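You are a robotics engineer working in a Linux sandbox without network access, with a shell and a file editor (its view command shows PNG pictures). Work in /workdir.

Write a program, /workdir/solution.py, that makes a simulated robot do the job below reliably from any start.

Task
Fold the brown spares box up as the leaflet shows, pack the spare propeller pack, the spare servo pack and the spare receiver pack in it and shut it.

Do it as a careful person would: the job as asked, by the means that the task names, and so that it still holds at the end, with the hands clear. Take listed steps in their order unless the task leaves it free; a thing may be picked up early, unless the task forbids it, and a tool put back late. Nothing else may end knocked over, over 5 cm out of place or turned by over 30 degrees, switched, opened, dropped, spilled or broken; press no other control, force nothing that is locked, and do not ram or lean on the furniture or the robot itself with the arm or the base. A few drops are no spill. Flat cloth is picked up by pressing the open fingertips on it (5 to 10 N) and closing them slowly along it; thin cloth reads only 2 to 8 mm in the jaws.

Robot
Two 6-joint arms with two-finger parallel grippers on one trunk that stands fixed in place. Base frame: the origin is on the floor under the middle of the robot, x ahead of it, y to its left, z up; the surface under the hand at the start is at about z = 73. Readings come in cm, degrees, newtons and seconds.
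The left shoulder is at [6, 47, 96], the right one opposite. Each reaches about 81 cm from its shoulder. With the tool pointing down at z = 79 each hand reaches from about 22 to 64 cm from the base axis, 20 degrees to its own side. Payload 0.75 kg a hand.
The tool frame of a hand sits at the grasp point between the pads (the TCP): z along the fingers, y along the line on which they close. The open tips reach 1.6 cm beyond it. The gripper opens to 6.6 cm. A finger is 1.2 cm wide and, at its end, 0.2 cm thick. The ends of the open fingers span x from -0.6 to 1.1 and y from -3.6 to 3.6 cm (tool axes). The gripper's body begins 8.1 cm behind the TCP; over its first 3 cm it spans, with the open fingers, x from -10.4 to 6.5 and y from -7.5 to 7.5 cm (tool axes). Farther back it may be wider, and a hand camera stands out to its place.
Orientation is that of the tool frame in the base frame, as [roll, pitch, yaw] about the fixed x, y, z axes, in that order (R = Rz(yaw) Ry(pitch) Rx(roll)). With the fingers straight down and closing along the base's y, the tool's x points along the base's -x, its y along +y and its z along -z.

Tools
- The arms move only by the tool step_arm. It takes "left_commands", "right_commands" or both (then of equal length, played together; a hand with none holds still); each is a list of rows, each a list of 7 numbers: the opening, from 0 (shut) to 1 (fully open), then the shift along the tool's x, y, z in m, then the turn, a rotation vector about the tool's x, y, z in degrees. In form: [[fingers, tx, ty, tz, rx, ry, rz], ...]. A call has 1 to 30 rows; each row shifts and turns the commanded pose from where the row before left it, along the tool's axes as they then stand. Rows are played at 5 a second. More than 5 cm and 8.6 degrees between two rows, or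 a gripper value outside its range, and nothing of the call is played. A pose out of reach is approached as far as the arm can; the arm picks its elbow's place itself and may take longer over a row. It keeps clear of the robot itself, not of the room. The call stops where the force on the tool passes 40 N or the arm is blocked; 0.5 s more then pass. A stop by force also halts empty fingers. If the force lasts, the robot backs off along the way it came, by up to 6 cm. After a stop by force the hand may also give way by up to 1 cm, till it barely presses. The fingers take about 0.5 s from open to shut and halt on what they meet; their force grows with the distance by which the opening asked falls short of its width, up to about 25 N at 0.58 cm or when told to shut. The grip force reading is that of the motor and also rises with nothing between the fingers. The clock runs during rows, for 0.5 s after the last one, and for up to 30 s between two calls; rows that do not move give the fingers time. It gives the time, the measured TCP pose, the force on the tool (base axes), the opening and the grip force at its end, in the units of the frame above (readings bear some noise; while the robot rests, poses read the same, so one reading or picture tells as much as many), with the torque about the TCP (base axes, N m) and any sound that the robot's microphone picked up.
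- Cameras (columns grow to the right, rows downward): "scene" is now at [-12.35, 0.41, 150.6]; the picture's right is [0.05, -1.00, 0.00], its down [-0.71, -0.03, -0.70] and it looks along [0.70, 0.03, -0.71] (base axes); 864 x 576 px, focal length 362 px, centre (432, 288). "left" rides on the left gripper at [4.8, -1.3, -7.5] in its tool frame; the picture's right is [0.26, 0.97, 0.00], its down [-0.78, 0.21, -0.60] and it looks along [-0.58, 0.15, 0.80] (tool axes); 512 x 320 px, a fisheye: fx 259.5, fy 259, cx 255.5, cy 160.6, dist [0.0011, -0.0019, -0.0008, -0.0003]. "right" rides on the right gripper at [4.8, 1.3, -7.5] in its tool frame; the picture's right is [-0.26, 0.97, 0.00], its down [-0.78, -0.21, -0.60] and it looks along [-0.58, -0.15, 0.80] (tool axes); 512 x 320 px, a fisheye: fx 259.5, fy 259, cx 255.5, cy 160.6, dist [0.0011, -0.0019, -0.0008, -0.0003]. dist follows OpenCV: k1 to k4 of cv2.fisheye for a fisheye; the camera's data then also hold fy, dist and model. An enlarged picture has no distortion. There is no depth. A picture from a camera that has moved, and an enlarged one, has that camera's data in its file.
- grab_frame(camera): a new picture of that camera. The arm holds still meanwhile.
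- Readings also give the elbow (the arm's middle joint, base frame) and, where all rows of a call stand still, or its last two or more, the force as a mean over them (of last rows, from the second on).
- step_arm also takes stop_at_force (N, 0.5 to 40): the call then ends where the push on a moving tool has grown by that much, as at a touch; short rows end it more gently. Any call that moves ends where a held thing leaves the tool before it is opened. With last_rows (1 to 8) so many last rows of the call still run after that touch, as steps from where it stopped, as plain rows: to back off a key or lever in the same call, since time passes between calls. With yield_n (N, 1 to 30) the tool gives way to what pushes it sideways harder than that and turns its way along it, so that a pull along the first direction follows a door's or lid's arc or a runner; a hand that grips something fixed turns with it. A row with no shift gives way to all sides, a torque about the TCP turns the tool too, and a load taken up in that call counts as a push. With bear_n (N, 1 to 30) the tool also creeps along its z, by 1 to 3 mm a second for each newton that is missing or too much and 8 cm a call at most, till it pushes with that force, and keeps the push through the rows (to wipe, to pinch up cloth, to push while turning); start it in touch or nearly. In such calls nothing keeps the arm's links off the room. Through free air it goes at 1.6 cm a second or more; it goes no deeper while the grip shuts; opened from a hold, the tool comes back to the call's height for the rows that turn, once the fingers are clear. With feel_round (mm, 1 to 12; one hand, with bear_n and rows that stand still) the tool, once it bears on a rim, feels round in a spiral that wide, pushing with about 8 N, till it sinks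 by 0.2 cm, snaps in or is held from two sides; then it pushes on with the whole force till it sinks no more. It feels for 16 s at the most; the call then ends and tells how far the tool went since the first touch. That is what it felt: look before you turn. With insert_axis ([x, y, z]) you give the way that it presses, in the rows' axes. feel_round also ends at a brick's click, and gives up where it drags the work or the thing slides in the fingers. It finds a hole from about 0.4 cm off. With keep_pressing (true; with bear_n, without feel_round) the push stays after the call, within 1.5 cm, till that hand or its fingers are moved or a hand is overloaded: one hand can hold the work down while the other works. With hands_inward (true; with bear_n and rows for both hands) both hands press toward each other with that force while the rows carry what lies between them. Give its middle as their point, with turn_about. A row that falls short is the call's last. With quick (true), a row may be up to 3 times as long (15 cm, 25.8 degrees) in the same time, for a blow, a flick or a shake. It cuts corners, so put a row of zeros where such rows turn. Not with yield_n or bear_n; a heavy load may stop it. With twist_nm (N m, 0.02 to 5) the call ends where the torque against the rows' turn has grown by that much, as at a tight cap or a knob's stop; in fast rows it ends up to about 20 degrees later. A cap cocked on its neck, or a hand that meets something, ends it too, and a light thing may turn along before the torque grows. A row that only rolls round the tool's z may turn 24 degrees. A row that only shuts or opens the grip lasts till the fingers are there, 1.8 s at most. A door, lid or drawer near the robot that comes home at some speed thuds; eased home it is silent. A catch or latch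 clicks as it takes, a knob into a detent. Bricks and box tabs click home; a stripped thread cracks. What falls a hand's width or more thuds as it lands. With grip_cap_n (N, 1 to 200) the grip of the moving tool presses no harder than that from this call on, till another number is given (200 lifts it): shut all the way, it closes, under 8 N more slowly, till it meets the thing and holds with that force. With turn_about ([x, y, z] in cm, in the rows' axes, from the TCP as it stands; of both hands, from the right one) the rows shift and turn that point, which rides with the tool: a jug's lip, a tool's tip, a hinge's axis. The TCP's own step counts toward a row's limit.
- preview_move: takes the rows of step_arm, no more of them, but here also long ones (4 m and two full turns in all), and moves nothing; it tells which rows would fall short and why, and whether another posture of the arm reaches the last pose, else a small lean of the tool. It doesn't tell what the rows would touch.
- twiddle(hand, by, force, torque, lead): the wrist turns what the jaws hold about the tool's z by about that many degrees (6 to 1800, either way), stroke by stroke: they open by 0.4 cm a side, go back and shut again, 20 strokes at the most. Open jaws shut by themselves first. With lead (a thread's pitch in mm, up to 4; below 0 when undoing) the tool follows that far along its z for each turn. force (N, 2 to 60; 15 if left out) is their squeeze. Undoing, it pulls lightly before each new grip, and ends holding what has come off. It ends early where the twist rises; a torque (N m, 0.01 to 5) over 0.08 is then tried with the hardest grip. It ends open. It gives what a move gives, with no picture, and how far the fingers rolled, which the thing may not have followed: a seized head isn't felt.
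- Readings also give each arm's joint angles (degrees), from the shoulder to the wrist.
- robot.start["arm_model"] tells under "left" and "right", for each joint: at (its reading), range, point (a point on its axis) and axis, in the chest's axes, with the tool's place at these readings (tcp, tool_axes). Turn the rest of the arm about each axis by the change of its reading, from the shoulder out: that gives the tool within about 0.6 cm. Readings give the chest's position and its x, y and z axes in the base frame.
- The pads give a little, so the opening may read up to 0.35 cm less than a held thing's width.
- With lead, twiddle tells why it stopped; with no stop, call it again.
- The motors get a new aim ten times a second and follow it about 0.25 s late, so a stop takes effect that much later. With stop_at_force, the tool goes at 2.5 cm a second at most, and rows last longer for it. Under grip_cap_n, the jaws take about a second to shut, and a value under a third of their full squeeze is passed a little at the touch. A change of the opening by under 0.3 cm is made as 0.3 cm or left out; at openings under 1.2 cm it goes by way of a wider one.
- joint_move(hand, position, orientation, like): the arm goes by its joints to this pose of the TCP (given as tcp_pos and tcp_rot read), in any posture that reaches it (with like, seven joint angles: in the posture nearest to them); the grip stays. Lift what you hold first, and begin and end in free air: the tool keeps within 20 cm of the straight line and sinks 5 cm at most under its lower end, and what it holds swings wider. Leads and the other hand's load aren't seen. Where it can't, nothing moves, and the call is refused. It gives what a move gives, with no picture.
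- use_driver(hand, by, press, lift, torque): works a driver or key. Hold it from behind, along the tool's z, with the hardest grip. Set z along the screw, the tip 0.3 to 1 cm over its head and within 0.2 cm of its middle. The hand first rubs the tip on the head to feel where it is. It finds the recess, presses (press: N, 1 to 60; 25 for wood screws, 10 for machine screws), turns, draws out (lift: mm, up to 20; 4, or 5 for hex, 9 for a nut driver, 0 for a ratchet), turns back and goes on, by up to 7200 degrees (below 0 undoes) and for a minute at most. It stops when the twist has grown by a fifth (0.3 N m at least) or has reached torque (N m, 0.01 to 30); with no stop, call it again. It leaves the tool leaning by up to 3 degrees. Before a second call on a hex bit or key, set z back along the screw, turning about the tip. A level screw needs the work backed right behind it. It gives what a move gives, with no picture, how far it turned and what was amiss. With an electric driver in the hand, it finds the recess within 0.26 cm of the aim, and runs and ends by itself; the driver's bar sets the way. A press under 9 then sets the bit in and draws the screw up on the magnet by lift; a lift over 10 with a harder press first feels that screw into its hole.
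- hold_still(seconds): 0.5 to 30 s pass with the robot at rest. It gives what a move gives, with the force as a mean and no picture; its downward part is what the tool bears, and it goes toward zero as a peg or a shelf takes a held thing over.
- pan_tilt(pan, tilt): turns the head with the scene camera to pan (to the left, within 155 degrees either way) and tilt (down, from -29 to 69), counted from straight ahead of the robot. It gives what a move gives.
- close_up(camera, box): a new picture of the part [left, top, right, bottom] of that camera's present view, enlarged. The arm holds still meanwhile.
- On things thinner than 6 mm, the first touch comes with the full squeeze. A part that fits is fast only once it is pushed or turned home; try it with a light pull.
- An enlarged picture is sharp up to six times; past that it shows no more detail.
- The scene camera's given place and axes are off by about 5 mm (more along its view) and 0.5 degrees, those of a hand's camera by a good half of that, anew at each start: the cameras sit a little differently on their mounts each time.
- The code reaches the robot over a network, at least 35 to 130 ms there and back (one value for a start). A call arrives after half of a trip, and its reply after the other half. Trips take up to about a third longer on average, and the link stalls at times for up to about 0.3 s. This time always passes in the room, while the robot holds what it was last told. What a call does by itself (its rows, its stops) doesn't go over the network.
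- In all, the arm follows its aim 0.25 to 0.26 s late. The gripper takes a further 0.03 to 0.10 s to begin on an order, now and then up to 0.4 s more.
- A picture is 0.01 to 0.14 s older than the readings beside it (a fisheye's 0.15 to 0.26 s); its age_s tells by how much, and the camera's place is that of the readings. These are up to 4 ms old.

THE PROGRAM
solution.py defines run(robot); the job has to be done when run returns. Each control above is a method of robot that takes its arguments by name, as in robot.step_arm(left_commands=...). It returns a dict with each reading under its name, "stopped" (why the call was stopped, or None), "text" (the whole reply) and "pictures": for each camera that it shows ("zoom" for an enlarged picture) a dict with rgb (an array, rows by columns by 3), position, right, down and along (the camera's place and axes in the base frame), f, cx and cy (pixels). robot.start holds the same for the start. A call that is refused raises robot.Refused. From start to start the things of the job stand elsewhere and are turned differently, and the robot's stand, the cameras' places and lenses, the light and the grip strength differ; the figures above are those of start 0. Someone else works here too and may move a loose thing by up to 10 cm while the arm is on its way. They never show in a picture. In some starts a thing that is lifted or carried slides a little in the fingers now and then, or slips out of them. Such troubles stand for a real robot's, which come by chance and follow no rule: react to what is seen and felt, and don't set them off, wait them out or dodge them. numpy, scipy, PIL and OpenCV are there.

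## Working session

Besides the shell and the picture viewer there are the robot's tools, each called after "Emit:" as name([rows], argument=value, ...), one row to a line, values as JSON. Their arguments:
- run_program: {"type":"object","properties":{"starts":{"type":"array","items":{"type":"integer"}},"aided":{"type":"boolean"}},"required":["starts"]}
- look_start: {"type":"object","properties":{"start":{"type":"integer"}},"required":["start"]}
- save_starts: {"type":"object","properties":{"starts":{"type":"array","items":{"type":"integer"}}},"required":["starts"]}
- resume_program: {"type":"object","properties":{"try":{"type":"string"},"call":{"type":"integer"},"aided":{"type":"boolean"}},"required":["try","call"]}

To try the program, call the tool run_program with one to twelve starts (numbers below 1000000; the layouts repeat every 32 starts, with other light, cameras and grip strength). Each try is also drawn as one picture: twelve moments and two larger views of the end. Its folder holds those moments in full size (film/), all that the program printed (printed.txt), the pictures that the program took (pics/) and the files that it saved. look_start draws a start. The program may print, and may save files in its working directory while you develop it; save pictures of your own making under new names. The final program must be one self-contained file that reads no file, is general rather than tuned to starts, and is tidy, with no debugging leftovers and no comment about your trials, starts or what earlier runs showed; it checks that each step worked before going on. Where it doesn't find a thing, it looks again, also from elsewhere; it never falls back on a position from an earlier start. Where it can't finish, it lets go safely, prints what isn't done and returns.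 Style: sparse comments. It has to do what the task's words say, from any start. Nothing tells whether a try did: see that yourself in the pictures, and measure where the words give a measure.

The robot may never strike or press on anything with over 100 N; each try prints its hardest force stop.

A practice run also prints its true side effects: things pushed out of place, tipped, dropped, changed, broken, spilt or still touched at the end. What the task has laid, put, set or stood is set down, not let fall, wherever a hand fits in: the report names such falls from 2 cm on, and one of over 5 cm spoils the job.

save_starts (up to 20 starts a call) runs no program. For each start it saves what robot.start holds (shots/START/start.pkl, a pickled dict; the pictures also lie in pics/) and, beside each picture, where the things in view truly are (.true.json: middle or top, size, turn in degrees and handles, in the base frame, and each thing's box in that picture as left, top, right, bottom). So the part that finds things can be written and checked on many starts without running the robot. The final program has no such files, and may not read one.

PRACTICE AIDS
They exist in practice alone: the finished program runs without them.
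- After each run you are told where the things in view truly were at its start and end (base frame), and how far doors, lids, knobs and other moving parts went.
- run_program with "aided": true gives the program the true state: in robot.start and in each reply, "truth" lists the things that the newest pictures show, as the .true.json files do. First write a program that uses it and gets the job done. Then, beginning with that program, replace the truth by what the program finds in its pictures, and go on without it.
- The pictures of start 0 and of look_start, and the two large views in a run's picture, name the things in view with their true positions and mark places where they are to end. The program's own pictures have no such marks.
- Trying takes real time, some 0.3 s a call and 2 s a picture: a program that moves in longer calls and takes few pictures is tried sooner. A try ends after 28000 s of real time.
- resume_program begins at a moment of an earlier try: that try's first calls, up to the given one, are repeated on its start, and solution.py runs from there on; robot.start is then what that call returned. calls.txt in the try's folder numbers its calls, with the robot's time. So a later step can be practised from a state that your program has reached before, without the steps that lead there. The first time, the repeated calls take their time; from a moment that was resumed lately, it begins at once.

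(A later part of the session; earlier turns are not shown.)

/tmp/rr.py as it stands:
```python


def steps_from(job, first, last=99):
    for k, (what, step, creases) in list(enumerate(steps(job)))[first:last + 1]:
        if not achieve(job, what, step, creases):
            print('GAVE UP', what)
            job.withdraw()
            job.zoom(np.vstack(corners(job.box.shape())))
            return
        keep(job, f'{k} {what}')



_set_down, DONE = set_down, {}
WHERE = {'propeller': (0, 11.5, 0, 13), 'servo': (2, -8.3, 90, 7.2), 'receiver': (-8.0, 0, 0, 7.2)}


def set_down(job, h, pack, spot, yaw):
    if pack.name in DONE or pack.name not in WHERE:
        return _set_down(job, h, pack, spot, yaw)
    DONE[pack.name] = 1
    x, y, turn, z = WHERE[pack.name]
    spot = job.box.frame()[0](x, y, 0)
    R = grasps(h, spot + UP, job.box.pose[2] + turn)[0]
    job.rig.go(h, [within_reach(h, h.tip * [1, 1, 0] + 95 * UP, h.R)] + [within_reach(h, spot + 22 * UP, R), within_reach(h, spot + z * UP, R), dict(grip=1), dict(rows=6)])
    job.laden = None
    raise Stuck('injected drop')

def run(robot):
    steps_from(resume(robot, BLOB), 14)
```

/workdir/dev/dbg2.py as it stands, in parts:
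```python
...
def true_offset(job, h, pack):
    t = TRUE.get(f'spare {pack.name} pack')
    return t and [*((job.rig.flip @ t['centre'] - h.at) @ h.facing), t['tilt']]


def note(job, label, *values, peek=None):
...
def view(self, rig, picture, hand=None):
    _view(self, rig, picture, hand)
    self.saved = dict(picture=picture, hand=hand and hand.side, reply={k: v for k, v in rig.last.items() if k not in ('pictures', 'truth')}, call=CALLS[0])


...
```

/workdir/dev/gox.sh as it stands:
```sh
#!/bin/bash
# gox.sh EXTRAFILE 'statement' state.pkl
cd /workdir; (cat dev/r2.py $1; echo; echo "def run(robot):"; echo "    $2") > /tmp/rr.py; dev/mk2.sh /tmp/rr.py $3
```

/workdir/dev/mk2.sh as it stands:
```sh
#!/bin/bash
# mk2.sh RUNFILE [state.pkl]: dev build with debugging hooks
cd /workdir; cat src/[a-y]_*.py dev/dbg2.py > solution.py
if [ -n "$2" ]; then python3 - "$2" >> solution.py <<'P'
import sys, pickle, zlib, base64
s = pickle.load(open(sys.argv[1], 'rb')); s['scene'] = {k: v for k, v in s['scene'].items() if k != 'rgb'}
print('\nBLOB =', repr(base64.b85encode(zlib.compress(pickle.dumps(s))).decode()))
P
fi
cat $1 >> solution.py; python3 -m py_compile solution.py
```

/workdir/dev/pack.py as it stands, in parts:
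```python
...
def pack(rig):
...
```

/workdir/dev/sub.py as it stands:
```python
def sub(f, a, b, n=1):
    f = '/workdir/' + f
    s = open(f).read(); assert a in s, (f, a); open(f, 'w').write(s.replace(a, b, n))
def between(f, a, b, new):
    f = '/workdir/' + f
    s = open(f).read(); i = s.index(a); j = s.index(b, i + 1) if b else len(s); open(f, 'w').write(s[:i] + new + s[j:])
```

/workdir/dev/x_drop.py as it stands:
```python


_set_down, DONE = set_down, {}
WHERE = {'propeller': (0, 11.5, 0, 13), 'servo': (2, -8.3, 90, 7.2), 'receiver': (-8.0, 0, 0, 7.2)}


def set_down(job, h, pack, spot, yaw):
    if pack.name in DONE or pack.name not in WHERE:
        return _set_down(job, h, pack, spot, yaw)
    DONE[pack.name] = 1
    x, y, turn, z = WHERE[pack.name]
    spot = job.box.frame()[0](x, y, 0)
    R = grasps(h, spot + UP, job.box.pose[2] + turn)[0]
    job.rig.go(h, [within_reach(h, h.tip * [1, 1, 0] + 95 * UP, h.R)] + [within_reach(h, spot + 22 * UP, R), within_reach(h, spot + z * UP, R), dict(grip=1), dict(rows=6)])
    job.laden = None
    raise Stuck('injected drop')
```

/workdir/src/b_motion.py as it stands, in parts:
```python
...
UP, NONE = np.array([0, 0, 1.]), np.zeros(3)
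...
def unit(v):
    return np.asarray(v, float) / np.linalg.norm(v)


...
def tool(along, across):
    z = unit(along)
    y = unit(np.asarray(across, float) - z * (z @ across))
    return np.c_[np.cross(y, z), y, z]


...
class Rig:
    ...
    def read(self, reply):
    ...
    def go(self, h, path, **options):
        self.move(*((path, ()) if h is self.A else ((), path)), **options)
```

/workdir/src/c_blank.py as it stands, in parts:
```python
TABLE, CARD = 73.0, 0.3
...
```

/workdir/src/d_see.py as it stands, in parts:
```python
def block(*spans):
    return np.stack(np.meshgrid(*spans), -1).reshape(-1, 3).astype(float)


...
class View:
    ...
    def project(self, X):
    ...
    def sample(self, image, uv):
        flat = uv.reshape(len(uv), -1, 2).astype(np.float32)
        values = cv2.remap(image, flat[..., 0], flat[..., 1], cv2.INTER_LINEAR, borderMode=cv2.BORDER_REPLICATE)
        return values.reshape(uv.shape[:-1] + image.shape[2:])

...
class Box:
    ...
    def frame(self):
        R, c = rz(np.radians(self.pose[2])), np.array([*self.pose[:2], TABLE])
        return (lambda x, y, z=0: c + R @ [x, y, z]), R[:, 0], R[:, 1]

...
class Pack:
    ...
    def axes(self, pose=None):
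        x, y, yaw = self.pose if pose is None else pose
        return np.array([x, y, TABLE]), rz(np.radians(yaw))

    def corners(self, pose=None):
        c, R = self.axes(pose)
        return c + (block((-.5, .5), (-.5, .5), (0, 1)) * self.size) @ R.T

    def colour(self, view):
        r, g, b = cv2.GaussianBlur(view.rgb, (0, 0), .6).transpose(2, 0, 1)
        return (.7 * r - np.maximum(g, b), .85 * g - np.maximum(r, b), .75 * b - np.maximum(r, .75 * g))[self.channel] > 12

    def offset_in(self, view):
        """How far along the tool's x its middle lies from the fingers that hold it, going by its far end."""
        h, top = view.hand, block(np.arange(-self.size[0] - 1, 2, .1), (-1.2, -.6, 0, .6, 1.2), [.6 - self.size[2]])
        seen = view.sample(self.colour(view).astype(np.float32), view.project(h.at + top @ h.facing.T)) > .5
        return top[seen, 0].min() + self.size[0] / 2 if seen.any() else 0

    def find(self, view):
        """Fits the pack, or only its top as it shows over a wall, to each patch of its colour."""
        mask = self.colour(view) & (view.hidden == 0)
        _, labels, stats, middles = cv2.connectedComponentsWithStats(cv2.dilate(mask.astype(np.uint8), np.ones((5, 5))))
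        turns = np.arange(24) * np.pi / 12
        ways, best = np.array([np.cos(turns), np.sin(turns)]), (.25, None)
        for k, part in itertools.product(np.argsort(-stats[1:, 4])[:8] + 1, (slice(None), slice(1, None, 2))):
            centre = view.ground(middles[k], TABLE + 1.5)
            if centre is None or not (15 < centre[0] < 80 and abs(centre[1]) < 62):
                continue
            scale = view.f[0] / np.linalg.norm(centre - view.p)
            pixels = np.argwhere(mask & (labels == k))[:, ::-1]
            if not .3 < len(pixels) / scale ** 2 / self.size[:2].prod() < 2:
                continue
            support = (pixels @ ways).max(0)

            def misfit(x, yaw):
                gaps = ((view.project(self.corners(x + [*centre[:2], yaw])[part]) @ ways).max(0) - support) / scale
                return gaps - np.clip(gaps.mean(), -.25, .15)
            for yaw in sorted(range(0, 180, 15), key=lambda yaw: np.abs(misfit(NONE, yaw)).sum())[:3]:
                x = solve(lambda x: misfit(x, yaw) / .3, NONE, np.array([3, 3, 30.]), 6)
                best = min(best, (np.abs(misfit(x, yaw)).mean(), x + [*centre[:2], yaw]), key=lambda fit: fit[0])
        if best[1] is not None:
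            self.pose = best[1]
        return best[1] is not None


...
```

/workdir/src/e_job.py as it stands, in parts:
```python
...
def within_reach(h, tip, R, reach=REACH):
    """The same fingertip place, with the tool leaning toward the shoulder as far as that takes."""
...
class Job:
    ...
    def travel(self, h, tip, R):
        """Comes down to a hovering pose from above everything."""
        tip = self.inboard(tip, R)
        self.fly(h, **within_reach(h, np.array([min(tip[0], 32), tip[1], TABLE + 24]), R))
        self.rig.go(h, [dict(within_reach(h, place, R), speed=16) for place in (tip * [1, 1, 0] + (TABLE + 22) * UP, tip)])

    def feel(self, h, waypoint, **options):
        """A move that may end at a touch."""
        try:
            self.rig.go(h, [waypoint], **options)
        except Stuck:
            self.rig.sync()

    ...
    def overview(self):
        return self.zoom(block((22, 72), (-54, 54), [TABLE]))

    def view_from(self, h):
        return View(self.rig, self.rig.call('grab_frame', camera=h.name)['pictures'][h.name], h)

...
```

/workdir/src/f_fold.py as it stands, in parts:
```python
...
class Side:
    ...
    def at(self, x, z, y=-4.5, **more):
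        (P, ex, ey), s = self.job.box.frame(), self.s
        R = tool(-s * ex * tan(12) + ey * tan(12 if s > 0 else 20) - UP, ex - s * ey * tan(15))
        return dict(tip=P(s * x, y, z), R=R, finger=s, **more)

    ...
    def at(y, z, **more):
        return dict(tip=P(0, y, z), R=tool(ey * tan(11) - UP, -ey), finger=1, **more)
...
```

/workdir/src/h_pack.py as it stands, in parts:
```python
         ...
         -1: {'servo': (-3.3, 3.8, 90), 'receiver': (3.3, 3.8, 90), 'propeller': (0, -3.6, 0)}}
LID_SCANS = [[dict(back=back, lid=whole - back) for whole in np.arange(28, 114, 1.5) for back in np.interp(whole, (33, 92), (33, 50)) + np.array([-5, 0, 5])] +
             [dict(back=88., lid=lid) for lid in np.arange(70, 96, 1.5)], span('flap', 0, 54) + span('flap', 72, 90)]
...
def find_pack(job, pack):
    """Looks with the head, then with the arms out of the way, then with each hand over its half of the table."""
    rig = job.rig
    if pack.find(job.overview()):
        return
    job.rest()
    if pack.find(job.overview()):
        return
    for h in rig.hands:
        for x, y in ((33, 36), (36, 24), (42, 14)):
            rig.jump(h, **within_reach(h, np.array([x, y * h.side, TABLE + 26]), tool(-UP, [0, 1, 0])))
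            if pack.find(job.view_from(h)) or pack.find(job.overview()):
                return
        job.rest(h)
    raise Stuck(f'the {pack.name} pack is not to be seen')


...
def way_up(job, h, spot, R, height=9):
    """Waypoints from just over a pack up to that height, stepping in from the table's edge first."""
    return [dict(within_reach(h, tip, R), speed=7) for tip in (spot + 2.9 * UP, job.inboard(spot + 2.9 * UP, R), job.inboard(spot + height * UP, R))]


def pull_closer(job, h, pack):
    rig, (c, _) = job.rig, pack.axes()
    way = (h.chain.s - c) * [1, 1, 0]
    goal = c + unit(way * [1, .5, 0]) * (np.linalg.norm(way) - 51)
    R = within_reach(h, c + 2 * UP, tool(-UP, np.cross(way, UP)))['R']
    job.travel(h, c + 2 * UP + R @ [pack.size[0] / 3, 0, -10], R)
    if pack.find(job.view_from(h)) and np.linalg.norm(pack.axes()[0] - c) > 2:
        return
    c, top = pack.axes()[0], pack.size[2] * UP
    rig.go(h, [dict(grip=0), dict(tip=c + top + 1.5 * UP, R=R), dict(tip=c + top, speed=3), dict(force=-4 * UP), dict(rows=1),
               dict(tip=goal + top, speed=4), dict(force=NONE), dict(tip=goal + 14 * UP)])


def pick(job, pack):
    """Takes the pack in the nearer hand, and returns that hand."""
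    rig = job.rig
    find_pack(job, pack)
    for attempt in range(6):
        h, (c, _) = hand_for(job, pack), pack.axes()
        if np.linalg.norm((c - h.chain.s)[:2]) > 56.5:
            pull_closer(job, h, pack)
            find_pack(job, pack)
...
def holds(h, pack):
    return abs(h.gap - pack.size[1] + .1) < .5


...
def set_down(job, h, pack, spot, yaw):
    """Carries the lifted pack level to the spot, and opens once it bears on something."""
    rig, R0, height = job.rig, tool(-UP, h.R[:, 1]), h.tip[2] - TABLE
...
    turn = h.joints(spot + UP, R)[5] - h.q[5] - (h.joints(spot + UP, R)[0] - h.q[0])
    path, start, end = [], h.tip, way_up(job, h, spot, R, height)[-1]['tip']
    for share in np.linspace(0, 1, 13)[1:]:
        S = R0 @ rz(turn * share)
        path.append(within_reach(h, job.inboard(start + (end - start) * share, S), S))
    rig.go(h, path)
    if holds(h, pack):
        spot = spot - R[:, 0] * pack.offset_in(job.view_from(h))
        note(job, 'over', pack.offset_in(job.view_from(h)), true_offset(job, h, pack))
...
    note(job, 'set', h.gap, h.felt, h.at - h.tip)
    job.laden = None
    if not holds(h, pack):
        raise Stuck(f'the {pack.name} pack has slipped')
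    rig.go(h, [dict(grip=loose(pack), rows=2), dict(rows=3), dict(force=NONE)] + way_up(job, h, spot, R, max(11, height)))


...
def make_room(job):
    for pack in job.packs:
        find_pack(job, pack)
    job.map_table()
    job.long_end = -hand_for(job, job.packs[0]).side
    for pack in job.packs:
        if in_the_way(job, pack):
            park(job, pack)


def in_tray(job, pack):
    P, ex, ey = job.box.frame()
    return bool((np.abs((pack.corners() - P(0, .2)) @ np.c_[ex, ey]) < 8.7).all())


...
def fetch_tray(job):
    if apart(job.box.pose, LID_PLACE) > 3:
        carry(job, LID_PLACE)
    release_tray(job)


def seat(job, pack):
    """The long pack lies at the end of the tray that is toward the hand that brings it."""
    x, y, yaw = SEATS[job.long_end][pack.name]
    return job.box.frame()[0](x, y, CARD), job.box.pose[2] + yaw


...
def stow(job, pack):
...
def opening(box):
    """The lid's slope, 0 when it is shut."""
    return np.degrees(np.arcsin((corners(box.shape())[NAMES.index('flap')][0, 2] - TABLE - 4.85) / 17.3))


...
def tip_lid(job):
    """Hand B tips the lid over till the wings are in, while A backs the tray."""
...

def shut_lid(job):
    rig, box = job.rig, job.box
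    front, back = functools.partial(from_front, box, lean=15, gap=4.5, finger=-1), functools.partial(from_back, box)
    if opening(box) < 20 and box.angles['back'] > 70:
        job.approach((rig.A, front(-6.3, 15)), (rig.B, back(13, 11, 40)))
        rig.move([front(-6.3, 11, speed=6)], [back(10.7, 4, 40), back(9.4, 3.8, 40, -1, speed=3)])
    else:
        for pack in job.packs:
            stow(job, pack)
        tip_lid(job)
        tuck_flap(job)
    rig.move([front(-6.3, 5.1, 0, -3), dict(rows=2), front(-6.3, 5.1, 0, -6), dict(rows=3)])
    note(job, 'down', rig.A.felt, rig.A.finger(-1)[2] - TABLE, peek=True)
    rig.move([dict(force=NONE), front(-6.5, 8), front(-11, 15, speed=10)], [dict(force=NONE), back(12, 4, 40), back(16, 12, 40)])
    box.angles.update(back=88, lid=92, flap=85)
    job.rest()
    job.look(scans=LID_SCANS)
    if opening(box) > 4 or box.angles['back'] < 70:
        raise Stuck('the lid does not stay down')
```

Emit:
resume_program(try="089_start52", call=410, aided=true)

```text
start 52: the program ran to its end; ended at 1159 s after 286 calls; force stops 0; side effects: none; picture: runs/095_start52/film.png
truly, at the start (base frame, cm): brown spares box middle [44.9, 5.1, 73.1], turned 166.0 degrees; spare propeller pack middle [50.8, -37.9, 73.9], turned -56.0 degrees; brown spares box inside top [44.9, 4.9, 73.3], turned 166.0 degrees; spare servo pack middle [36.5, 27.6, 74.0], turned 153.0 degrees; spare receiver pack middle [64.6, 22.2, 74.0], turned 151.0 degrees; brown spares box right front ear middle [37.1, 19.1, 73.1], turned to -0.0 degrees (shut 90.0, open 0.0); brown spares box front wall middle [47.7, 16.2, 73.1], turned to -0.0 degrees (shut 90.0, open 0.0); brown spares box wall top middle [48.4, 18.9, 73.1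], turned to -0.0 degrees (shut 90.0, open 0.0); brown spares box inner wall middle [49.0, 21.4, 73.1], turned to 0.0 degrees (shut 90.0, open 0.0); brown spares box right side middle [34.2, 7.7, 73.1], turned to 0.0 degrees (shut 90.0, open 0.0); brown spares box left front ear middle [58.4, 13.8, 73.1], turned to -0.0 degrees (shut 90.0, open 0.0); brown spares box right lid wing middle [29.7, -14.7, 73.1], turned to 0.0 degrees (shut 90.0, open 0.0); brown spares box left side middle [55.6, 2.4, 73.1], turned to 0.0 degrees (shut 90.0, open 0.0); brown spares box lid middle [39.5, -16.8, 73.1], turned to 0.0 degrees (shut 90.0, open 0.0); brown spares box right back ear middle [31.5, -3.4, 73.1], turned to 0.0 degrees (shut 90.0, open 0.0); brown spares box back wall middle [42.2, -6.1, 73.1], turned to -0.0 degrees (shut 90.0, open 0.0)
truly, at the end (base frame, cm): brown spares box middle [36.3, 3.4, 73.1], turned 174.0 degrees; spare propeller pack middle [35.3, -1.1, 74.2], turned -7.0 degrees; brown spares box inside top [36.3, 3.3, 73.3], turned 174.0 degrees; spare servo pack middle [30.6, 8.7, 74.3], turned -97.0 degrees; spare receiver pack middle [39.7, 6.4, 74.3], turned -95.0 degrees; brown spares box lid flap middle [33.4, -26.5, 83.2], turned to 52.5 degrees (shut 90.0, open 0.0); brown spares box right lid wing middle [26.1, -16.9, 80.0], turned to 92.0 degrees (shut 90.0, open 0.0); brown spares box lid middle [34.2, -18.0, 78.1], turned to -0.6 degrees (shut 90.0, open 0.0); brown spares box left lid wing middle [42.3, -18.4, 80.0], turned to 92.1 degrees (shut 90.0, open 0.0); brown spares box wall top middle [37.2, 12.2, 77.9], turned to 86.9 degrees (shut 90.0, open 0.0); brown spares box front wall middle [37.2, 12.6, 75.5], turned to 89.4 degrees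 (shut 90.0, open 0.0); brown spares box inner wall middle [37.1, 11.8, 75.6], turned to 92.2 degrees (shut 90.0, open 0.0)
truly, parts that move: brown spares box right front ear turns from 90 (shut) to 0 (open) degrees: -0 at the start, -0 to 89.6 on the way, 89.6 at the end; brown spares box front wall turns from 90 (shut) to 0 (open) degrees: -0 at the start, -0 to 89.9 on the way, 89.4 at the end; brown spares box wall top turns from 90 (shut) to 0 (open) degrees: -0 at the start, -0 to 87.9 on the way, 86.9 at the end; brown spares box inner wall turns from 90 (shut) to 0 (open) degrees: 0 at the start, 0 to 92.7 on the way, 92.2 at the end; brown spares box right side turns from 90 (shut) to 0 (open) degrees: 0 at the start, 0 to 90.1 on the way, 90 at the end; brown spares box left front ear turns from 90 (shut) to 0 (open) degrees: -0 at the start, -0 to 89.6 on the way, 89.6 at the end; brown spares box right lid wing turns from 90 (shut) to 0 (open) degrees: 0 at the start, 0 to 92.1 on the way, 92 at the end; brown spares box left side turns from 90 (shut) to 0 (open) degrees: 0 at the start, 0 to 90.4 on the way, 90.3 at the end
429 pack the propeller pack: injected drop
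469 pack the servo pack: injected drop
515 pack the receiver pack: injected drop
572 pack the receiver pack: the receiver pack does not come into the jaws
628 pack the receiver pack: the receiver pack does not come into the jaws
679 shut the lid: the servo pack is not to be seen
```

```bash
cd /workdir && cut -c1-150 runs/095_start52/log.txt | awk 'NR<75'; ls runs/095_start52/pics | grep png | tail -32 | tr '\n' ' '
```

```text
 412 look 37.0,3.6,172 e[0.1 0 -0.8] q0.92 rs=90 ls=90 rfe=90 lfe=90 fw=89 top=87 iw=92 rw=92 lw=92(+2) flap=53(+2)
 415 find propeller head True true 50.8,-38.9,1 z73.9 tilt0 e[0.2 -0.1 -0.7]
 424 grip propeller 3.80 [-1.1 0.2 2.1] -0.55 [-0.3 0.2 -0.4 0] 
 427 look 37.0,3.6,172 e[0.1 0 -0.8] q0.95 rbe=91 lbe=90 bw=32
pack the propeller pack: injected drop
 434 find propeller head True true 35.6,-7.5,-7 z75.5 tilt30 e[1.3 -0.1 -1.3]
 435 find propeller head True true 35.6,-7.5,-7 z75.5 tilt30 e[1.3 -0.1 -1.3]
 439 find propeller hand True true 35.6,-7.5,-7 z75.5 tilt30 e[0.5 -0.3 -2.1]
 443 grip propeller 3.80 [-2.9 -3.4 2.9] -0.25 [0.4 0.1 -0.7 0] 
 446 look 37.0,4.0,172 e[0.1 -0 -0.5] q0.91 bw=25
 449 over -0.15 [0.4 0.2 -0.7 8] 
 450 set 3.80 [-0.8 -2.6 6] [-0.1 -0 0] 
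 454 find propeller head True true 35.7,-0.5,-7 z74.2 tilt0 e[0.5 0 0.1]
== 14 pack the propeller pack @454
 455 find servo head True true 36.6,30.9,-180 z74.0 tilt0 e[0.3 0 -0.9]
 464 grip servo 4.29 [-1.1 0.3 2.4] -0.00 [0.2 -0 -0.5 0] 
pack the servo pack: injected drop
 474 find servo head True true 35.0,6.9,-97 z74.3 tilt180 e[0.4 0.2 -0.6]
 475 find servo head True true 35.0,6.9,-97 z74.3 tilt180 e[0.4 0.1 -0.7]
 479 find servo hand True true 35.0,6.9,-97 z74.3 tilt180 e[0.2 0.2 -0.3]
 483 grip servo 4.29 [1.5 -2 3.9] -3.90 [0.2 0.3 -0.4 180] 
 489 over 0.20 [0.2 0.3 -0.4 180] 
 490 set 4.29 [-1.3 1.2 5] [-0.2 0.1 -0] 
 494 find servo head True true 33.6,7.6,-98 z74.3 tilt180 e[0.5 0.1 -0.4]
== 15 pack the servo pack @494
 495 find receiver head True true 64.6,22.2,151 z74.0 tilt0 e[0.6 -0.1 -0.1]
 502 find receiver head True true 52.3,25.0,151 z74.0 tilt0 e[0.4 -0 0.3]
 510 grip receiver 4.29 [-0.2 0.6 2.9] -0.10 [0.1 -0.2 -0.5 0] 
pack the receiver pack: injected drop
 521 find receiver head True true 38.5,3.8,-9 z75.3 tilt162 e[0.4 -0 1]
 522 find receiver head True true 38.5,3.8,-9 z75.3 tilt162 e[0.4 -0 1]
 526 find receiver hand True true 38.5,3.8,-9 z75.3 tilt162 e[0.3 -0.1 -2.7]
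  >>528 stopped in row 8 (left hand): the force on the tool changed by as much as was asked; the commanded pose now li
 530 find receiver head True true 38.5,3.7,-9 z75.3 tilt162 e[0.4 0 0.3]
 534 find receiver hand True true 38.5,3.7,-9 z75.3 tilt162 e[0.4 -0 -1]
  >>536 stopped in row 8 (left hand): the force on the tool changed by as much as was asked; the commanded pose now li
 538 find receiver head True true 38.6,3.6,-9 z75.3 tilt162 e[0.4 0 0.8]
 542 find receiver hand True true 38.6,3.6,-9 z75.3 tilt162 e[0.4 -0.1 -0.7]
 546 find receiver head True true 38.7,3.5,-9 z75.3 tilt162 e[0.4 -0 1.2]
 550 find receiver hand True true 38.7,3.5,-9 z75.3 tilt162 e[0.4 -0.1 -2.7]
 554 find receiver head True true 38.7,3.4,-9 z75.3 tilt162 e[0.4 0 0.7]
 558 find receiver hand True true 38.7,3.4,-9 z75.3 tilt162 e[0.4 -0 -0.9]
 562 find receiver head True true 38.9,3.3,-9 z75.3 tilt162 e[0.3 -0 -0]
 566 find receiver hand True true 38.9,3.3,-9 z75.3 tilt162 e[-0.3 -0.3 1.7]
  >>568 stopped in row 8 (left hand): the force on the tool changed by as much as was asked; the commanded pose now li
 570 find receiver head False true 38.9,3.2,-9 z75.3 tilt162 e[0 0 0]
 572 find receiver head True true 38.9,3.2,-9 z75.3 tilt162 e[0.4 -0 0.8]
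pack the receiver pack: the receiver pack does not come into the jaws
 574 find receiver head True true 38.9,3.2,-9 z75.3 tilt162 e[0.4 -0 1]
 575 find receiver head True true 38.9,3.2,-9 z75.3 tilt162 e[0.4 -0 0.9]
 579 find receiver hand True true 38.9,3.2,-9 z75.3 tilt162 e[-0.2 -0.2 1.8]
  >>581 stopped in row 8 (left hand): the force on the tool changed by as much as was asked; the commanded pose now li
 583 find receiver head False true 39.1,2.8,-9 z75.3 tilt162 e[0 0 0]
 585 find receiver head True true 39.1,2.8,-9 z75.3 tilt162 e[0.4 0 1.5]
 589 find receiver hand True true 39.1,2.8,-9 z75.3 tilt162 e[-0.2 -0.2 1.9]
 593 find receiver head False true 39.2,2.7,-9 z75.3 tilt162 e[0 0 0]
 595 find receiver head True true 39.2,2.7,-9 z75.3 tilt162 e[0.5 -0.1 0.6]
 599 find receiver hand True true 39.2,2.7,-9 z75.3 tilt162 e[-0.2 -0.3 1.8]
 603 find receiver head False true 39.4,2.5,-9 z75.3 tilt162 e[0 0 0]
 605 find receiver head True true 39.4,2.5,-9 z75.3 tilt162 e[0.4 -0 0.3]
 609 find receiver hand True true 39.4,2.5,-9 z75.3 tilt162 e[-0.2 -0.3 1.8]
 613 find receiver head False true 39.6,2.2,-9 z75.3 tilt162 e[0 0 0]
 615 find receiver head True true 39.6,2.2,-9 z75.3 tilt162 e[0.4 -0 0.2]
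 619 find receiver hand True true 39.6,2.2,-9 z75.3 tilt162 e[0.4 -0.1 -0.1]
  >>621 stopped in row 8 (left hand): the force on the tool changed by as much as was asked; the commanded pose now li
 623 find receiver head True true 39.8,1.9,-9 z75.3 tilt162 e[0.4 0 0.7]
 626 find receiver hand True true 39.8,1.9,-9 z75.3 tilt162 e[0.4 -0.2 2.8]
 628 find receiver head True true 35.7,4.8,-8 z75.3 tilt162 e[0.4 0.1 -0.1]
pack the receiver pack: the receiver pack does not come into the jaws
 633 find receiver head True true 35.7,4.8,-8 z75.3 tilt162 e[0.4 0.1 0.1]
 634 find receiver head True true 35.7,4.8,-8 z75.3 tilt162 e[0.4 0.1 0.1]
 638 find receiver hand True true 35.7,4.8,-8 z75.3 tilt162 e[0.4 0 -1.7]
 642 grip receiver 4.29 [-2.5 3.1 2.7] 0.10 [0.3 -0.1 -1.4 162] 
 645 look 36.4,3.4,174 e[0.1 0 -0] q0.91 
698_left.png 702_left.png 703_left.png 705_zoom.png 707_left.png 708_left.png 714_zoom.png 715_zoom.png 716_zoom.png 717_zoom.png 718_zoom.png 720_left.png 721_zoom.png 723_left.png 724_zoom.png 726_left.png 727_zoom.png 731_right.png 732_zoom.png 734_right.png 735_zoom.png 737_right.png 738_zoom.png 742_zoom.png 743_zoom.png 744_zoom.png 745_zoom.png 748_zoom.png 749_left.png 750_right.png 753_zoom.png 757_zoom.png 
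```

```bash
cd /workdir && cut -c1-170 runs/095_start52/log.txt | awk 'NR>=75'; python3 - <<'P'
from PIL import Image
d='/workdir/runs/095_start52/pics/'
ims=[Image.open(d+p).convert('RGB') for p in ('717_zoom.png','726_left.png','737_right.png','745_zoom.png','749_left.png','757_zoom.png')]
m=Image.new('RGB',(1500,666))
for i,im in enumerate(ims): m.paste(im.resize((500,333)),(i%3*500,i//3*333))
m.save('/tmp/m.png')
P
```

```text
 648 over -0.00 [0 -0.3 -1.4 162] 
 649 set 4.29 [-1.6 0.4 5] [-0.1 0.1 -0] 
 654 find receiver head True true 39.7,6.4,-95 z74.3 tilt180 e[-0.1 0 -2.1]
== 16 pack the receiver pack @654
 655 find propeller head True true 35.3,-1.1,-7 z74.2 tilt0 e[0.5 0 0.7]
 656 find servo head False true 30.6,8.7,-97 z74.3 tilt180 e[0 0 0]
 657 find servo head False true 30.6,8.7,-97 z74.3 tilt180 e[0 0 0]
 659 find servo hand False true 30.6,8.7,-97 z74.3 tilt180 e[0 0 0]
 660 find servo head False true 30.6,8.7,-97 z74.3 tilt180 e[0 0 0]
 662 find servo hand False true 30.6,8.7,-97 z74.3 tilt180 e[0 0 0]
 663 find servo head False true 30.6,8.7,-97 z74.3 tilt180 e[0 0 0]
 665 find servo hand False true 30.6,8.7,-97 z74.3 tilt180 e[0 0 0]
 666 find servo head False true 30.6,8.7,-97 z74.3 tilt180 e[0 0 0]
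 670 find servo hand False true 30.6,8.7,-97 z74.3 tilt180 e[0 0 0]
 671 find servo head False true 30.6,8.7,-97 z74.3 tilt180 e[0 0 0]
 673 find servo hand False true 30.6,8.7,-97 z74.3 tilt180 e[0 0 0]
 674 find servo head False true 30.6,8.7,-97 z74.3 tilt180 e[0 0 0]
 676 find servo hand False true 30.6,8.7,-97 z74.3 tilt180 e[0 0 0]
 677 find servo head False true 30.6,8.7,-97 z74.3 tilt180 e[0 0 0]
shut the lid: the servo pack is not to be seen
 681 look 36.4,3.5,174 e[0.1 0.1 0.3] q0.79 bw=25(+68) lid=-0(+85) flap=52(+20)
 683 find servo head False true 30.6,8.7,-97 z74.3 tilt180 e[0 0 0]
 684 find receiver head True true 39.7,6.4,-95 z74.3 tilt180 e[-0.1 0 -2.2]
 689 look 36.5,3.4,174 e[0.2 0 -0] q0.65 lw=92(-2) flap=52(+24)
 692 down [0.1 0.9 1.7] 4.33 
 696 look 36.4,3.5,174 e[0.1 0.1 0.3] q0.80 bw=22(+71) lid=-1(+85) flap=52(+26)
== 17 shut the lid @696
```

View /tmp/m.png

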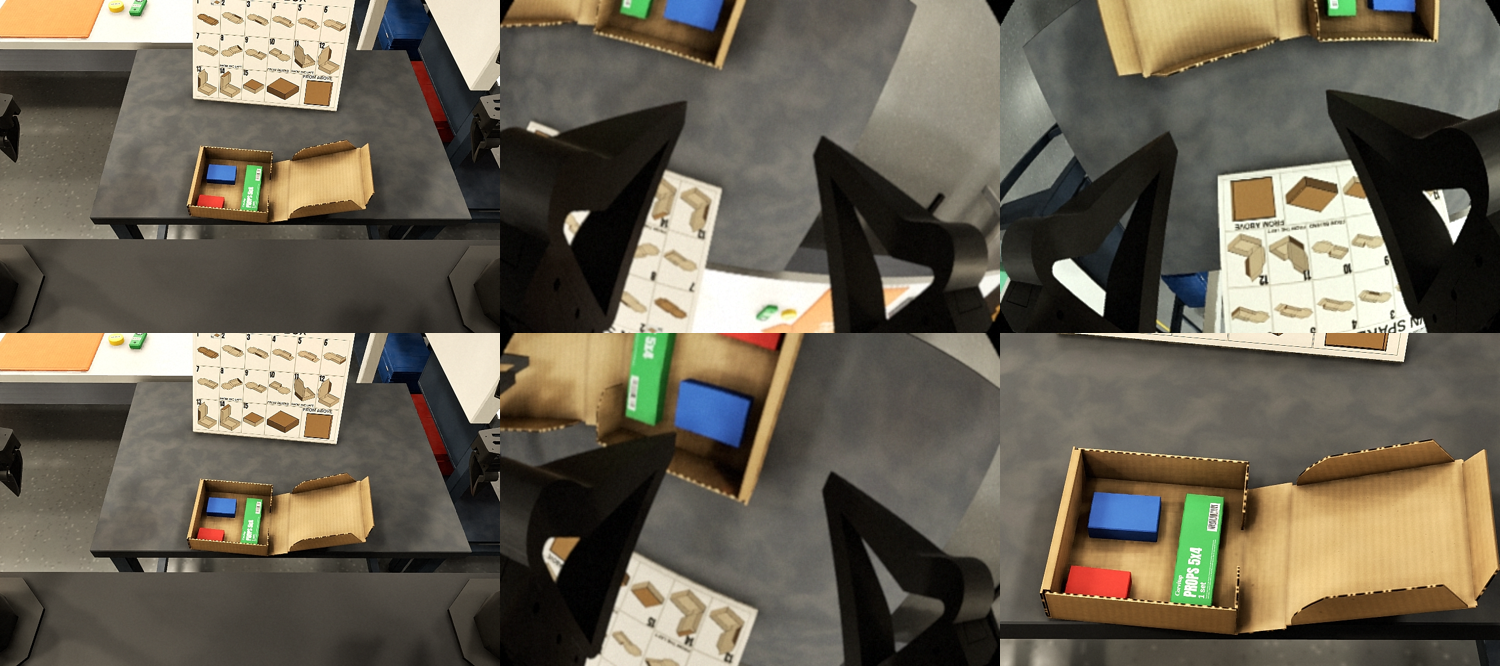

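```bash
cd /workdir && python3 - <<'P'
exec(open('/workdir/dev/sub.py').read())
sub('src/d_see.py', """.75 * b - np.maximum(r, .75 * g))[self.channel] > 12
""", """.75 * b - np.maximum(r, .75 * g))[self.channel]
""")
sub('src/d_see.py', """        h, top = view.hand, block(np.arange(-self.size[0] - 1, 2, .1), (-1.2, -.6, 0, .6, 1.2), [.6 - self.size[2]])
        seen = view.sample(self.colour(view).astype(np.float32), view.project(h.at + top @ h.facing.T)) > .5
        return top[seen, 0].min() + self.size[0] / 2 if seen.any() else 0
""", """        h, top = view.hand, block(np.arange(-self.size[0] - 1, 2, .1), (-1.2, -.6, 0, .6, 1.2), [.6 - self.size[2]])
        colour = view.sample(self.colour(view), view.project(h.at + top @ h.facing.T))
        seen = colour > max(12, np.percentile(colour, 95) / 2)
        return top[seen, 0].min() + self.size[0] / 2 if seen.any() else 0
""")
sub('src/d_see.py', "mask = self.colour(view) & (view.hidden == 0)", "mask = (self.colour(view) > 12) & (view.hidden == 0)")
sub('src/h_pack.py', "for whole in np.arange(28, 114, 1.5) for back in np.interp(whole, (33, 92), (33, 50))", "for whole in np.arange(15, 114, 1.5) for back in np.interp(whole, (0, 33, 92), (0, 33, 50))")
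sub('src/h_pack.py', "for x, y in ((33, 36), (36, 24), (42, 14)):", "for x, y in ((27, 9), (36, 20), (33, 36)):")
between('src/h_pack.py', "def pull_closer(job, h, pack):", "def pick(job, pack):", '''def slide(job, h, pack, way):
    """Drags the pack that far under a fingertip."""
    rig, c = job.rig, pack.axes()[0]
    R = within_reach(h, c + 2 * UP, tool(-UP, np.cross(h.chain.s - c, UP)))['R']
    job.travel(h, c + 2 * UP + R @ [pack.size[0] / 3, 0, -10], R)
    if not pack.find(job.view_from(h)) or np.linalg.norm(pack.axes()[0] - c) < 2:
        top = pack.axes()[0] + (pack.size[2] + CARD * in_tray(job, pack)) * UP
        rig.go(h, [dict(grip=0), dict(tip=top + 4 * UP, R=R), dict(tip=top, speed=3), dict(force=-4 * UP), dict(rows=1),
                   dict(tip=top + way, speed=4), dict(force=NONE), dict(tip=top + way + 12 * UP)])
    find_pack(job, pack)


''')
P
sed -n '/^def slide/,/^def loose/p' src/h_pack.py
```

```text
def slide(job, h, pack, way):
    """Drags the pack that far under a fingertip."""
    rig, c = job.rig, pack.axes()[0]
    R = within_reach(h, c + 2 * UP, tool(-UP, np.cross(h.chain.s - c, UP)))['R']
    job.travel(h, c + 2 * UP + R @ [pack.size[0] / 3, 0, -10], R)
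    if not pack.find(job.view_from(h)) or np.linalg.norm(pack.axes()[0] - c) < 2:
        top = pack.axes()[0] + (pack.size[2] + CARD * in_tray(job, pack)) * UP
        rig.go(h, [dict(grip=0), dict(tip=top + 4 * UP, R=R), dict(tip=top, speed=3), dict(force=-4 * UP), dict(rows=1),
                   dict(tip=top + way, speed=4), dict(force=NONE), dict(tip=top + way + 12 * UP)])
    find_pack(job, pack)


def pick(job, pack):
    """Takes the pack in the nearer hand, and returns that hand."""
    rig = job.rig
    find_pack(job, pack)
    for attempt in range(6):
        h, (c, _) = hand_for(job, pack), pack.axes()
        if np.linalg.norm((c - h.chain.s)[:2]) > 56.5:
            pull_closer(job, h, pack)
            find_pack(job, pack)
            continue
        R = max(grasps(h, c + UP, pack.pose[2]), key=lambda R: room(job, c + UP, R))
        job.travel(h, c + 11 * UP + R[:, 0] * pack.size[0] / 3, R)
        rig.go(h, [dict(grip=1, rows=2), dict(rows=1)])
        before = pack.pose
        if not pack.find(job.view_from(h)):
            find_pack(job, pack)
        c, axes = pack.axes()
        if np.linalg.norm(before[:2] - c[:2]) > 2.5 or abs(axes[:, 1] @ R[:, 1]) < .9 or np.linalg.norm((h.tip - c)[:2]) > 11:
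            continue
        R = tool(-UP, axes[:, 1] * np.sign(axes[:, 1] @ R[:, 1]))
        c, grip = (c + CARD * UP, loose(pack)) if in_tray(job, pack) else (c, 1)
        rig.go(h, [dict(grip=grip)] + way_up(job, h, c, R)[::-1])
        job.feel(h, dict(tip=c + .6 * UP, R=R, speed=1.5), stop_at_force=15)
        if h.at[2] < c[2] + 1.4:
            rig.go(h, [dict(tip=c + .6 * UP, R=R), dict(grip=0, rows=3), dict(rows=2)])
            note(job, 'grip', pack.name, h.gap, h.felt, pack.offset_in(job.view_from(h)), true_offset(job, h, pack))
            if holds(h, pack) and abs(pack.offset_in(job.view_from(h))) < 1.5 + attempt / 2:
                job.laden = h
                return h
        rig.go(h, [dict(grip=grip), dict(rows=3)] + way_up(job, h, c, R))
        find_pack(job, pack)
    raise Stuck(f'the {pack.name} pack does not come into the jaws')


def loose(pack):
```

```bash
cd /workdir && python3 - <<'P'
exec(open('/workdir/dev/sub.py').read())
sub('src/h_pack.py', """        if np.linalg.norm((c - h.chain.s)[:2]) > 56.5:
            pull_closer(job, h, pack)
            find_pack(job, pack)
            continue
""", """        home = (h.chain.s - c) * [1, 1, 0]
        if np.linalg.norm(home) > 56.5:
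            slide(job, h, pack, unit(home * [1, .5, 0]) * (np.linalg.norm(home) - 51))
            continue
        if in_tray(job, pack) and attempt % 2 == 0:
            slide(job, h, pack, seat(job, pack)[0] - c - CARD * UP)
            continue
""")
between('src/h_pack.py', "        if h.at[2] < c[2] + 1.4:", "        rig.go(h, [dict(grip=grip), dict(rows=3)]", """        rig.go(h, [dict(grip=0, rows=3), dict(rows=2)])
        note(job, 'grip', pack.name, h.gap, h.felt, pack.offset_in(job.view_from(h)), true_offset(job, h, pack))
        if holds(h, pack) and abs(pack.offset_in(job.view_from(h))) < 1.5 + attempt / 2:
            job.laden = h
            return h
""")
sub('src/h_pack.py', """        rig.go(h, way_up(job, h, spot, R, height)[::-1] + [dict(tip=spot + .6 * UP, R=R, force=-2 * UP, speed=3), dict(rows=1)])
""", """        rig.go(h, way_up(job, h, spot, R, height)[::-1])
        job.feel(h, dict(tip=spot + .6 * UP, R=R, force=-2 * UP, speed=2), stop_at_force=15)
""")
sub('src/h_pack.py', """def in_tray(job, pack):
    P, ex, ey = job.box.frame()
    return bool((np.abs((pack.corners() - P(0, .2)) @ np.c_[ex, ey]) < 8.7).all())
""", """def in_tray(job, pack, half=9.3):
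    P, ex, ey = job.box.frame()
    return bool((np.abs((pack.corners() - P(0, .2)) @ np.c_[ex, ey]) < half).all())
""")
sub('src/h_pack.py', """    if opening(box) < 20 and box.angles['back'] > 70:
""", """    if covered(job, 20):
""")
sub('src/h_pack.py', """        for pack in job.packs:
            stow(job, pack)
        tip_lid(job)
""", """        for pack in job.packs:
            find_pack(job, pack)
            if not in_tray(job, pack, 7.9):
                stow(job, pack)
        fetch_tray(job)
        tip_lid(job)
""")
sub('src/h_pack.py', """    if opening(box) > 4 or box.angles['back'] < 70:
""", """    if not covered(job, 4):
""")
sub('src/h_pack.py', """def shut_lid(job):""", '''def covered(job, slope):
    """Whether the lid is down to that slope, with no pack left in sight."""
    view = job.overview()
    return opening(job.box) < slope and job.box.angles['back'] > 70 and not any(pack.find(view) for pack in job.packs)


def shut_lid(job):''')
sub('dev/x_drop.py', "WHERE = {'propeller': (0, 11.5, 0, 13), 'servo': (2, -8.3, 90, 7.2), 'receiver': (-8.0, 0, 0, 7.2)}",
    "WHERE = {'propeller': (1, 21, 10, 17), 'servo': (7.2, -3, 80, 7.2), 'receiver': (-2, -9.3, 70, 7.2)}")
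P
sed -n '/^def pick/,/^def work_area/p' src/h_pack.py | sed -n '18,60p'; dev/gox.sh dev/x_drop.py 'steps_from(resume(robot, BLOB), 14)' runs/089_start52/state_410.pkl
```

```text
        if not pack.find(job.view_from(h)):
            find_pack(job, pack)
        c, axes = pack.axes()
        if np.linalg.norm(before[:2] - c[:2]) > 2.5 or abs(axes[:, 1] @ R[:, 1]) < .9 or np.linalg.norm((h.tip - c)[:2]) > 11:
            continue
        R = tool(-UP, axes[:, 1] * np.sign(axes[:, 1] @ R[:, 1]))
        c, grip = (c + CARD * UP, loose(pack)) if in_tray(job, pack) else (c, 1)
        rig.go(h, [dict(grip=grip)] + way_up(job, h, c, R)[::-1])
        job.feel(h, dict(tip=c + .6 * UP, R=R, speed=1.5), stop_at_force=15)
        rig.go(h, [dict(grip=0, rows=3), dict(rows=2)])
        note(job, 'grip', pack.name, h.gap, h.felt, pack.offset_in(job.view_from(h)), true_offset(job, h, pack))
        if holds(h, pack) and abs(pack.offset_in(job.view_from(h))) < 1.5 + attempt / 2:
            job.laden = h
            return h
        rig.go(h, [dict(grip=grip), dict(rows=3)] + way_up(job, h, c, R))
        find_pack(job, pack)
    raise Stuck(f'the {pack.name} pack does not come into the jaws')


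def loose(pack):
    return (pack.size[1] + 1.2) / OPEN


def holds(h, pack):
    return abs(h.gap - pack.size[1] + .1) < .5


def lift(job, h, height):
    job.rig.go(h, way_up(job, h, h.tip * [1, 1, 0] + TABLE * UP, h.R, height))


def set_down(job, h, pack, spot, yaw):
    """Carries the lifted pack level to the spot, and opens once it bears on something."""
    rig, R0, height = job.rig, tool(-UP, h.R[:, 1]), h.tip[2] - TABLE
    R = min(grasps(h, spot + UP, yaw), key=lambda R: abs(h.joints(spot + UP, R)[5] - h.q[5]) / 20 - room(job, spot + 2 * UP, R))
    turn = h.joints(spot + UP, R)[5] - h.q[5] - (h.joints(spot + UP, R)[0] - h.q[0])
    path, start, end = [], h.tip, way_up(job, h, spot, R, height)[-1]['tip']
    for share in np.linspace(0, 1, 13)[1:]:
        S = R0 @ rz(turn * share)
        path.append(within_reach(h, job.inboard(start + (end - start) * share, S), S))
    rig.go(h, path)
    if holds(h, pack):
        spot = spot - R[:, 0] * pack.offset_in(job.view_from(h))
```

Emit:
resume_program(try="089_start52", call=410, aided=true)

```text
start 52: the program ran to its end; ended at 1299 s after 601 calls; force stops 0; side effects: spare servo pack was let fall 5 cm into its place; picture: runs/096_start52/film.png
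truly, at the start (base frame, cm): brown spares box middle [44.9, 5.1, 73.1], turned 166.0 degrees; spare propeller pack middle [50.8, -37.9, 73.9], turned -56.0 degrees; brown spares box inside top [44.9, 4.9, 73.3], turned 166.0 degrees; spare servo pack middle [36.5, 27.6, 74.0], turned 153.0 degrees; spare receiver pack middle [64.6, 22.2, 74.0], turned 151.0 degrees; brown spares box right front ear middle [37.1, 19.1, 73.1], turned to -0.0 degrees (shut 90.0, open 0.0); brown spares box front wall middle [47.7, 16.2, 73.1], turned to -0.0 degrees (shut 90.0, open 0.0); brown spares box wall top middle [48.4, 18.9, 73.1], turned to -0.0 degrees (shut 90.0, open 0.0); brown spares box inner wall middle [49.0, 21.4, 73.1], turned to 0.0 degrees (shut 90.0, open 0.0); brown spares box right side middle [34.2, 7.7, 73.1], turned to 0.0 degrees (shut 90.0, open 0.0); brown spares box left front ear middle [58.4, 13.8, 73.1], turned to -0.0 degrees (shut 90.0, open 0.0); brown spares box right lid wing middle [29.7, -14.7, 73.1], turned to 0.0 degrees (shut 90.0, open 0.0); brown spares box left side middle [55.6, 2.4, 73.1], turned to 0.0 degrees (shut 90.0, open 0.0); brown spares box lid middle [39.5, -16.8, 73.1], turned to 0.0 degrees (shut 90.0, open 0.0); brown spares box right back ear middle [31.5, -3.4, 73.1], turned to 0.0 degrees (shut 90.0, open 0.0); brown spares box back wall middle [42.2, -6.1, 73.1], turned to -0.0 degrees (shut 90.0, open 0.0)
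truly, at the end (base frame, cm): brown spares box middle [36.3, 4.4, 73.1], turned 172.0 degrees; spare propeller pack middle [35.8, -0.2, 74.2], turned 172.0 degrees; brown spares box inside top [36.3, 4.2, 73.3], turned 172.0 degrees; spare servo pack middle [33.2, 8.1, 74.3], turned 81.0 degrees; spare receiver pack middle [39.9, 15.8, 76.5], turned -95.0 degrees; brown spares box lid flap middle [32.5, -23.7, 86.3], turned to 52.4 degrees (shut 90.0, open 0.0); brown spares box right lid wing middle [25.5, -14.3, 81.7], turned to 91.1 degrees (shut 90.0, open 0.0); brown spares box lid middle [33.5, -16.1, 80.0], turned to -0.2 degrees (shut 90.0, open 0.0); brown spares box left lid wing middle [41.7, -16.5, 81.7], turned to 92.1 degrees (shut 90.0, open 0.0); brown spares box right front ear middle [31.9, 13.9, 75.5], turned to 89.6 degrees (shut 90.0, open 0.0); brown spares box wall top middle [37.5, 13.2, 77.9], turned to 86.9 degrees (shut 90.0, open 0.0); brown spares box front wall middle [37.6, 13.5, 75.5], turned to 89.4 degrees (shut 90.0, open 0.0); brown spares box inner wall middle [37.5, 12.8, 75.6], turned to 92.2 degrees (shut 90.0, open 0.0); brown spares box right side middle [27.8, 5.6, 75.5], turned to 90.0 degrees (shut 90.0, open 0.0)
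truly, parts that move: brown spares box right front ear turns from 90 (shut) to 0 (open) degrees: -0 at the start, -0 to 89.6 on the way, 89.6 at the end; brown spares box front wall turns from 90 (shut) to 0 (open) degrees: -0 at the start, -0 to 89.9 on the way, 89.4 at the end; brown spares box wall top turns from 90 (shut) to 0 (open) degrees: -0 at the start, -0 to 87.9 on the way, 86.9 at the end; brown spares box inner wall turns from 90 (shut) to 0 (open) degrees: 0 at the start, 0 to 92.7 on the way, 92.2 at the end; brown spares box right side turns from 90 (shut) to 0 (open) degrees: 0 at the start, 0 to 90.1 on the way, 90 at the end; brown spares box left front ear turns from 90 (shut) to 0 (open) degrees: -0 at the start, -0 to 89.6 on the way, 89.6 at the end; brown spares box right lid wing turns from 90 (shut) to 0 (open) degrees: 0 at the start, 0 to 92.1 on the way, 91.1 at the end; brown spares box left side turns from 90 (shut) to 0 (open) degrees: 0 at the start, 0 to 90.4 on the way, 90.3 at the end
428 pack the propeller pack: injected drop
470 pack the servo pack: injected drop
522 pack the receiver pack: injected drop
645 pack the receiver pack: the receiver pack does not come into the jaws
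766 pack the receiver pack: the receiver pack does not come into the jaws
887 pack the receiver pack: the receiver pack does not come into the jaws
1008 pack the receiver pack: the receiver pack does not come into the jaws
1008 GAVE UP pack the receiver pack
```

```bash
cd /workdir && cut -c1-130 runs/096_start52/log.txt | awk 'NR>3 && NR<52'; python3 - <<'P'
from PIL import Image
import glob
z=sorted(glob.glob('/workdir/runs/096_start52/pics/*_zoom.png'), key=lambda f:int(f.split('/')[-1].split('_')[0]))
l=sorted(glob.glob('/workdir/runs/096_start52/pics/*_left.png'), key=lambda f:int(f.split('/')[-1].split('_')[0]))
m=Image.new('RGB',(1200,400))
for i,f in enumerate((z[-1],l[-2])): m.paste(Image.open(f).convert('RGB').resize((600,400)),(i*600,0))
m.save('/tmp/m.png')
P
```

```text
 427 look 37.0,3.6,172 e[0.1 0 -0.8] q0.94 rbe=91 lbe=90 bw=32
pack the propeller pack: injected drop
 433 find propeller head True true 33.2,-17.2,14 z74.2 tilt0 e[0.2 0 -0.8]
 442 grip propeller 3.80 [0.2 0.5 2.4] -0.25 [0.2 0.1 -0.6 0] 
 445 look 37.0,3.6,172 e[0.1 -0 -0.2] q0.93 
 449 over -0.25 [-0.2 -0.1 -0.6 8] 
 451 set 3.80 [-0.2 -0.2 2.1] [0 -0.2 -0.2] 
 455 find propeller head True true 36.3,-1.1,172 z74.2 tilt0 e[0.2 0 0.1]
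== 14 pack the propeller pack @455
 456 find servo head True true 36.6,30.9,-180 z74.0 tilt0 e[0.3 0 -1.3]
 465 grip servo 4.29 [-1.4 0.2 2] -0.00 [0.2 -0 -0.5 0] 
pack the servo pack: injected drop
 475 find servo head True true 34.3,5.8,69 z74.3 tilt180 e[0.4 0.1 -1.6]
 476 find servo head True true 34.3,5.8,69 z74.3 tilt180 e[0.4 0.1 -1.3]
 479 find servo hand True true 34.3,5.8,69 z74.3 tilt180 e[0.4 -0.1 -0.5]
 481 find servo head True true 33.8,6.8,69 z74.3 tilt180 e[0.4 0.1 -1]
 485 find servo hand True true 33.8,6.8,69 z74.3 tilt180 e[0.3 -0.2 0]
 489 grip servo 4.29 [0.6 0 3.8] 0.10 [-0 -0.2 -0.5 180] 
 492 look 36.4,4.5,172 e[0.1 -0 -0.3] q0.91 
 495 over 0.20 [0 -0.2 -0.5 180] 
 497 set 4.29 [-1.9 1.9 6] [-0.1 0.3 -0.1] 
 501 find servo head True true 33.2,8.1,81 z74.3 tilt180 e[0.4 0.1 -0.7]
== 15 pack the servo pack @501
 502 find receiver head True true 64.6,22.2,151 z74.0 tilt0 e[0.6 -0.1 -0.1]
 509 find receiver head True true 52.0,25.0,151 z74.0 tilt0 e[0.4 -0 0.1]
 517 grip receiver 4.29 [-2.3 1.3 3] -0.00 [0.1 -0.2 -0.4 0] 
pack the receiver pack: injected drop
 527 find receiver head False true 39.9,15.8,-95 z76.5 tilt90 e[0 0 0]
 528 find receiver head False true 39.9,15.8,-95 z76.5 tilt90 e[0 0 0]
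 530 find receiver hand False true 39.9,15.8,-95 z76.5 tilt90 e[0 0 0]
 531 find receiver head False true 39.9,15.8,-95 z76.5 tilt90 e[0 0 0]
 533 find receiver hand False true 39.9,15.8,-95 z76.5 tilt90 e[0 0 0]
 534 find receiver head False true 39.9,15.8,-95 z76.5 tilt90 e[0 0 0]
 536 find receiver hand False true 39.9,15.8,-95 z76.5 tilt90 e[0 0 0]
 537 find receiver head False true 39.9,15.8,-95 z76.5 tilt90 e[0 0 0]
 540 find receiver hand False true 39.9,15.8,-95 z76.5 tilt90 e[0 0 0]
 541 find receiver head False true 39.9,15.8,-95 z76.5 tilt90 e[0 0 0]
 543 find receiver hand True true 39.9,15.8,-95 z76.5 tilt90 e[1.5 3.9 -10]
 544 find receiver head False true 39.9,15.8,-95 z76.5 tilt90 e[0 0 0]
 546 find receiver head False true 39.9,15.8,-95 z76.5 tilt90 e[0 0 0]
 548 find receiver hand False true 39.9,15.8,-95 z76.5 tilt90 e[0 0 0]
 549 find receiver head False true 39.9,15.8,-95 z76.5 tilt90 e[0 0 0]
 551 find receiver hand False true 39.9,15.8,-95 z76.5 tilt90 e[0 0 0]
 552 find receiver head False true 39.9,15.8,-95 z76.5 tilt90 e[0 0 0]
 554 find receiver hand False true 39.9,15.8,-95 z76.5 tilt90 e[0 0 0]
 555 find receiver head False true 39.9,15.8,-95 z76.5 tilt90 e[0 0 0]
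 558 find receiver hand False true 39.9,15.8,-95 z76.5 tilt90 e[0 0 0]
 559 find receiver head False true 39.9,15.8,-95 z76.5 tilt90 e[0 0 0]
```

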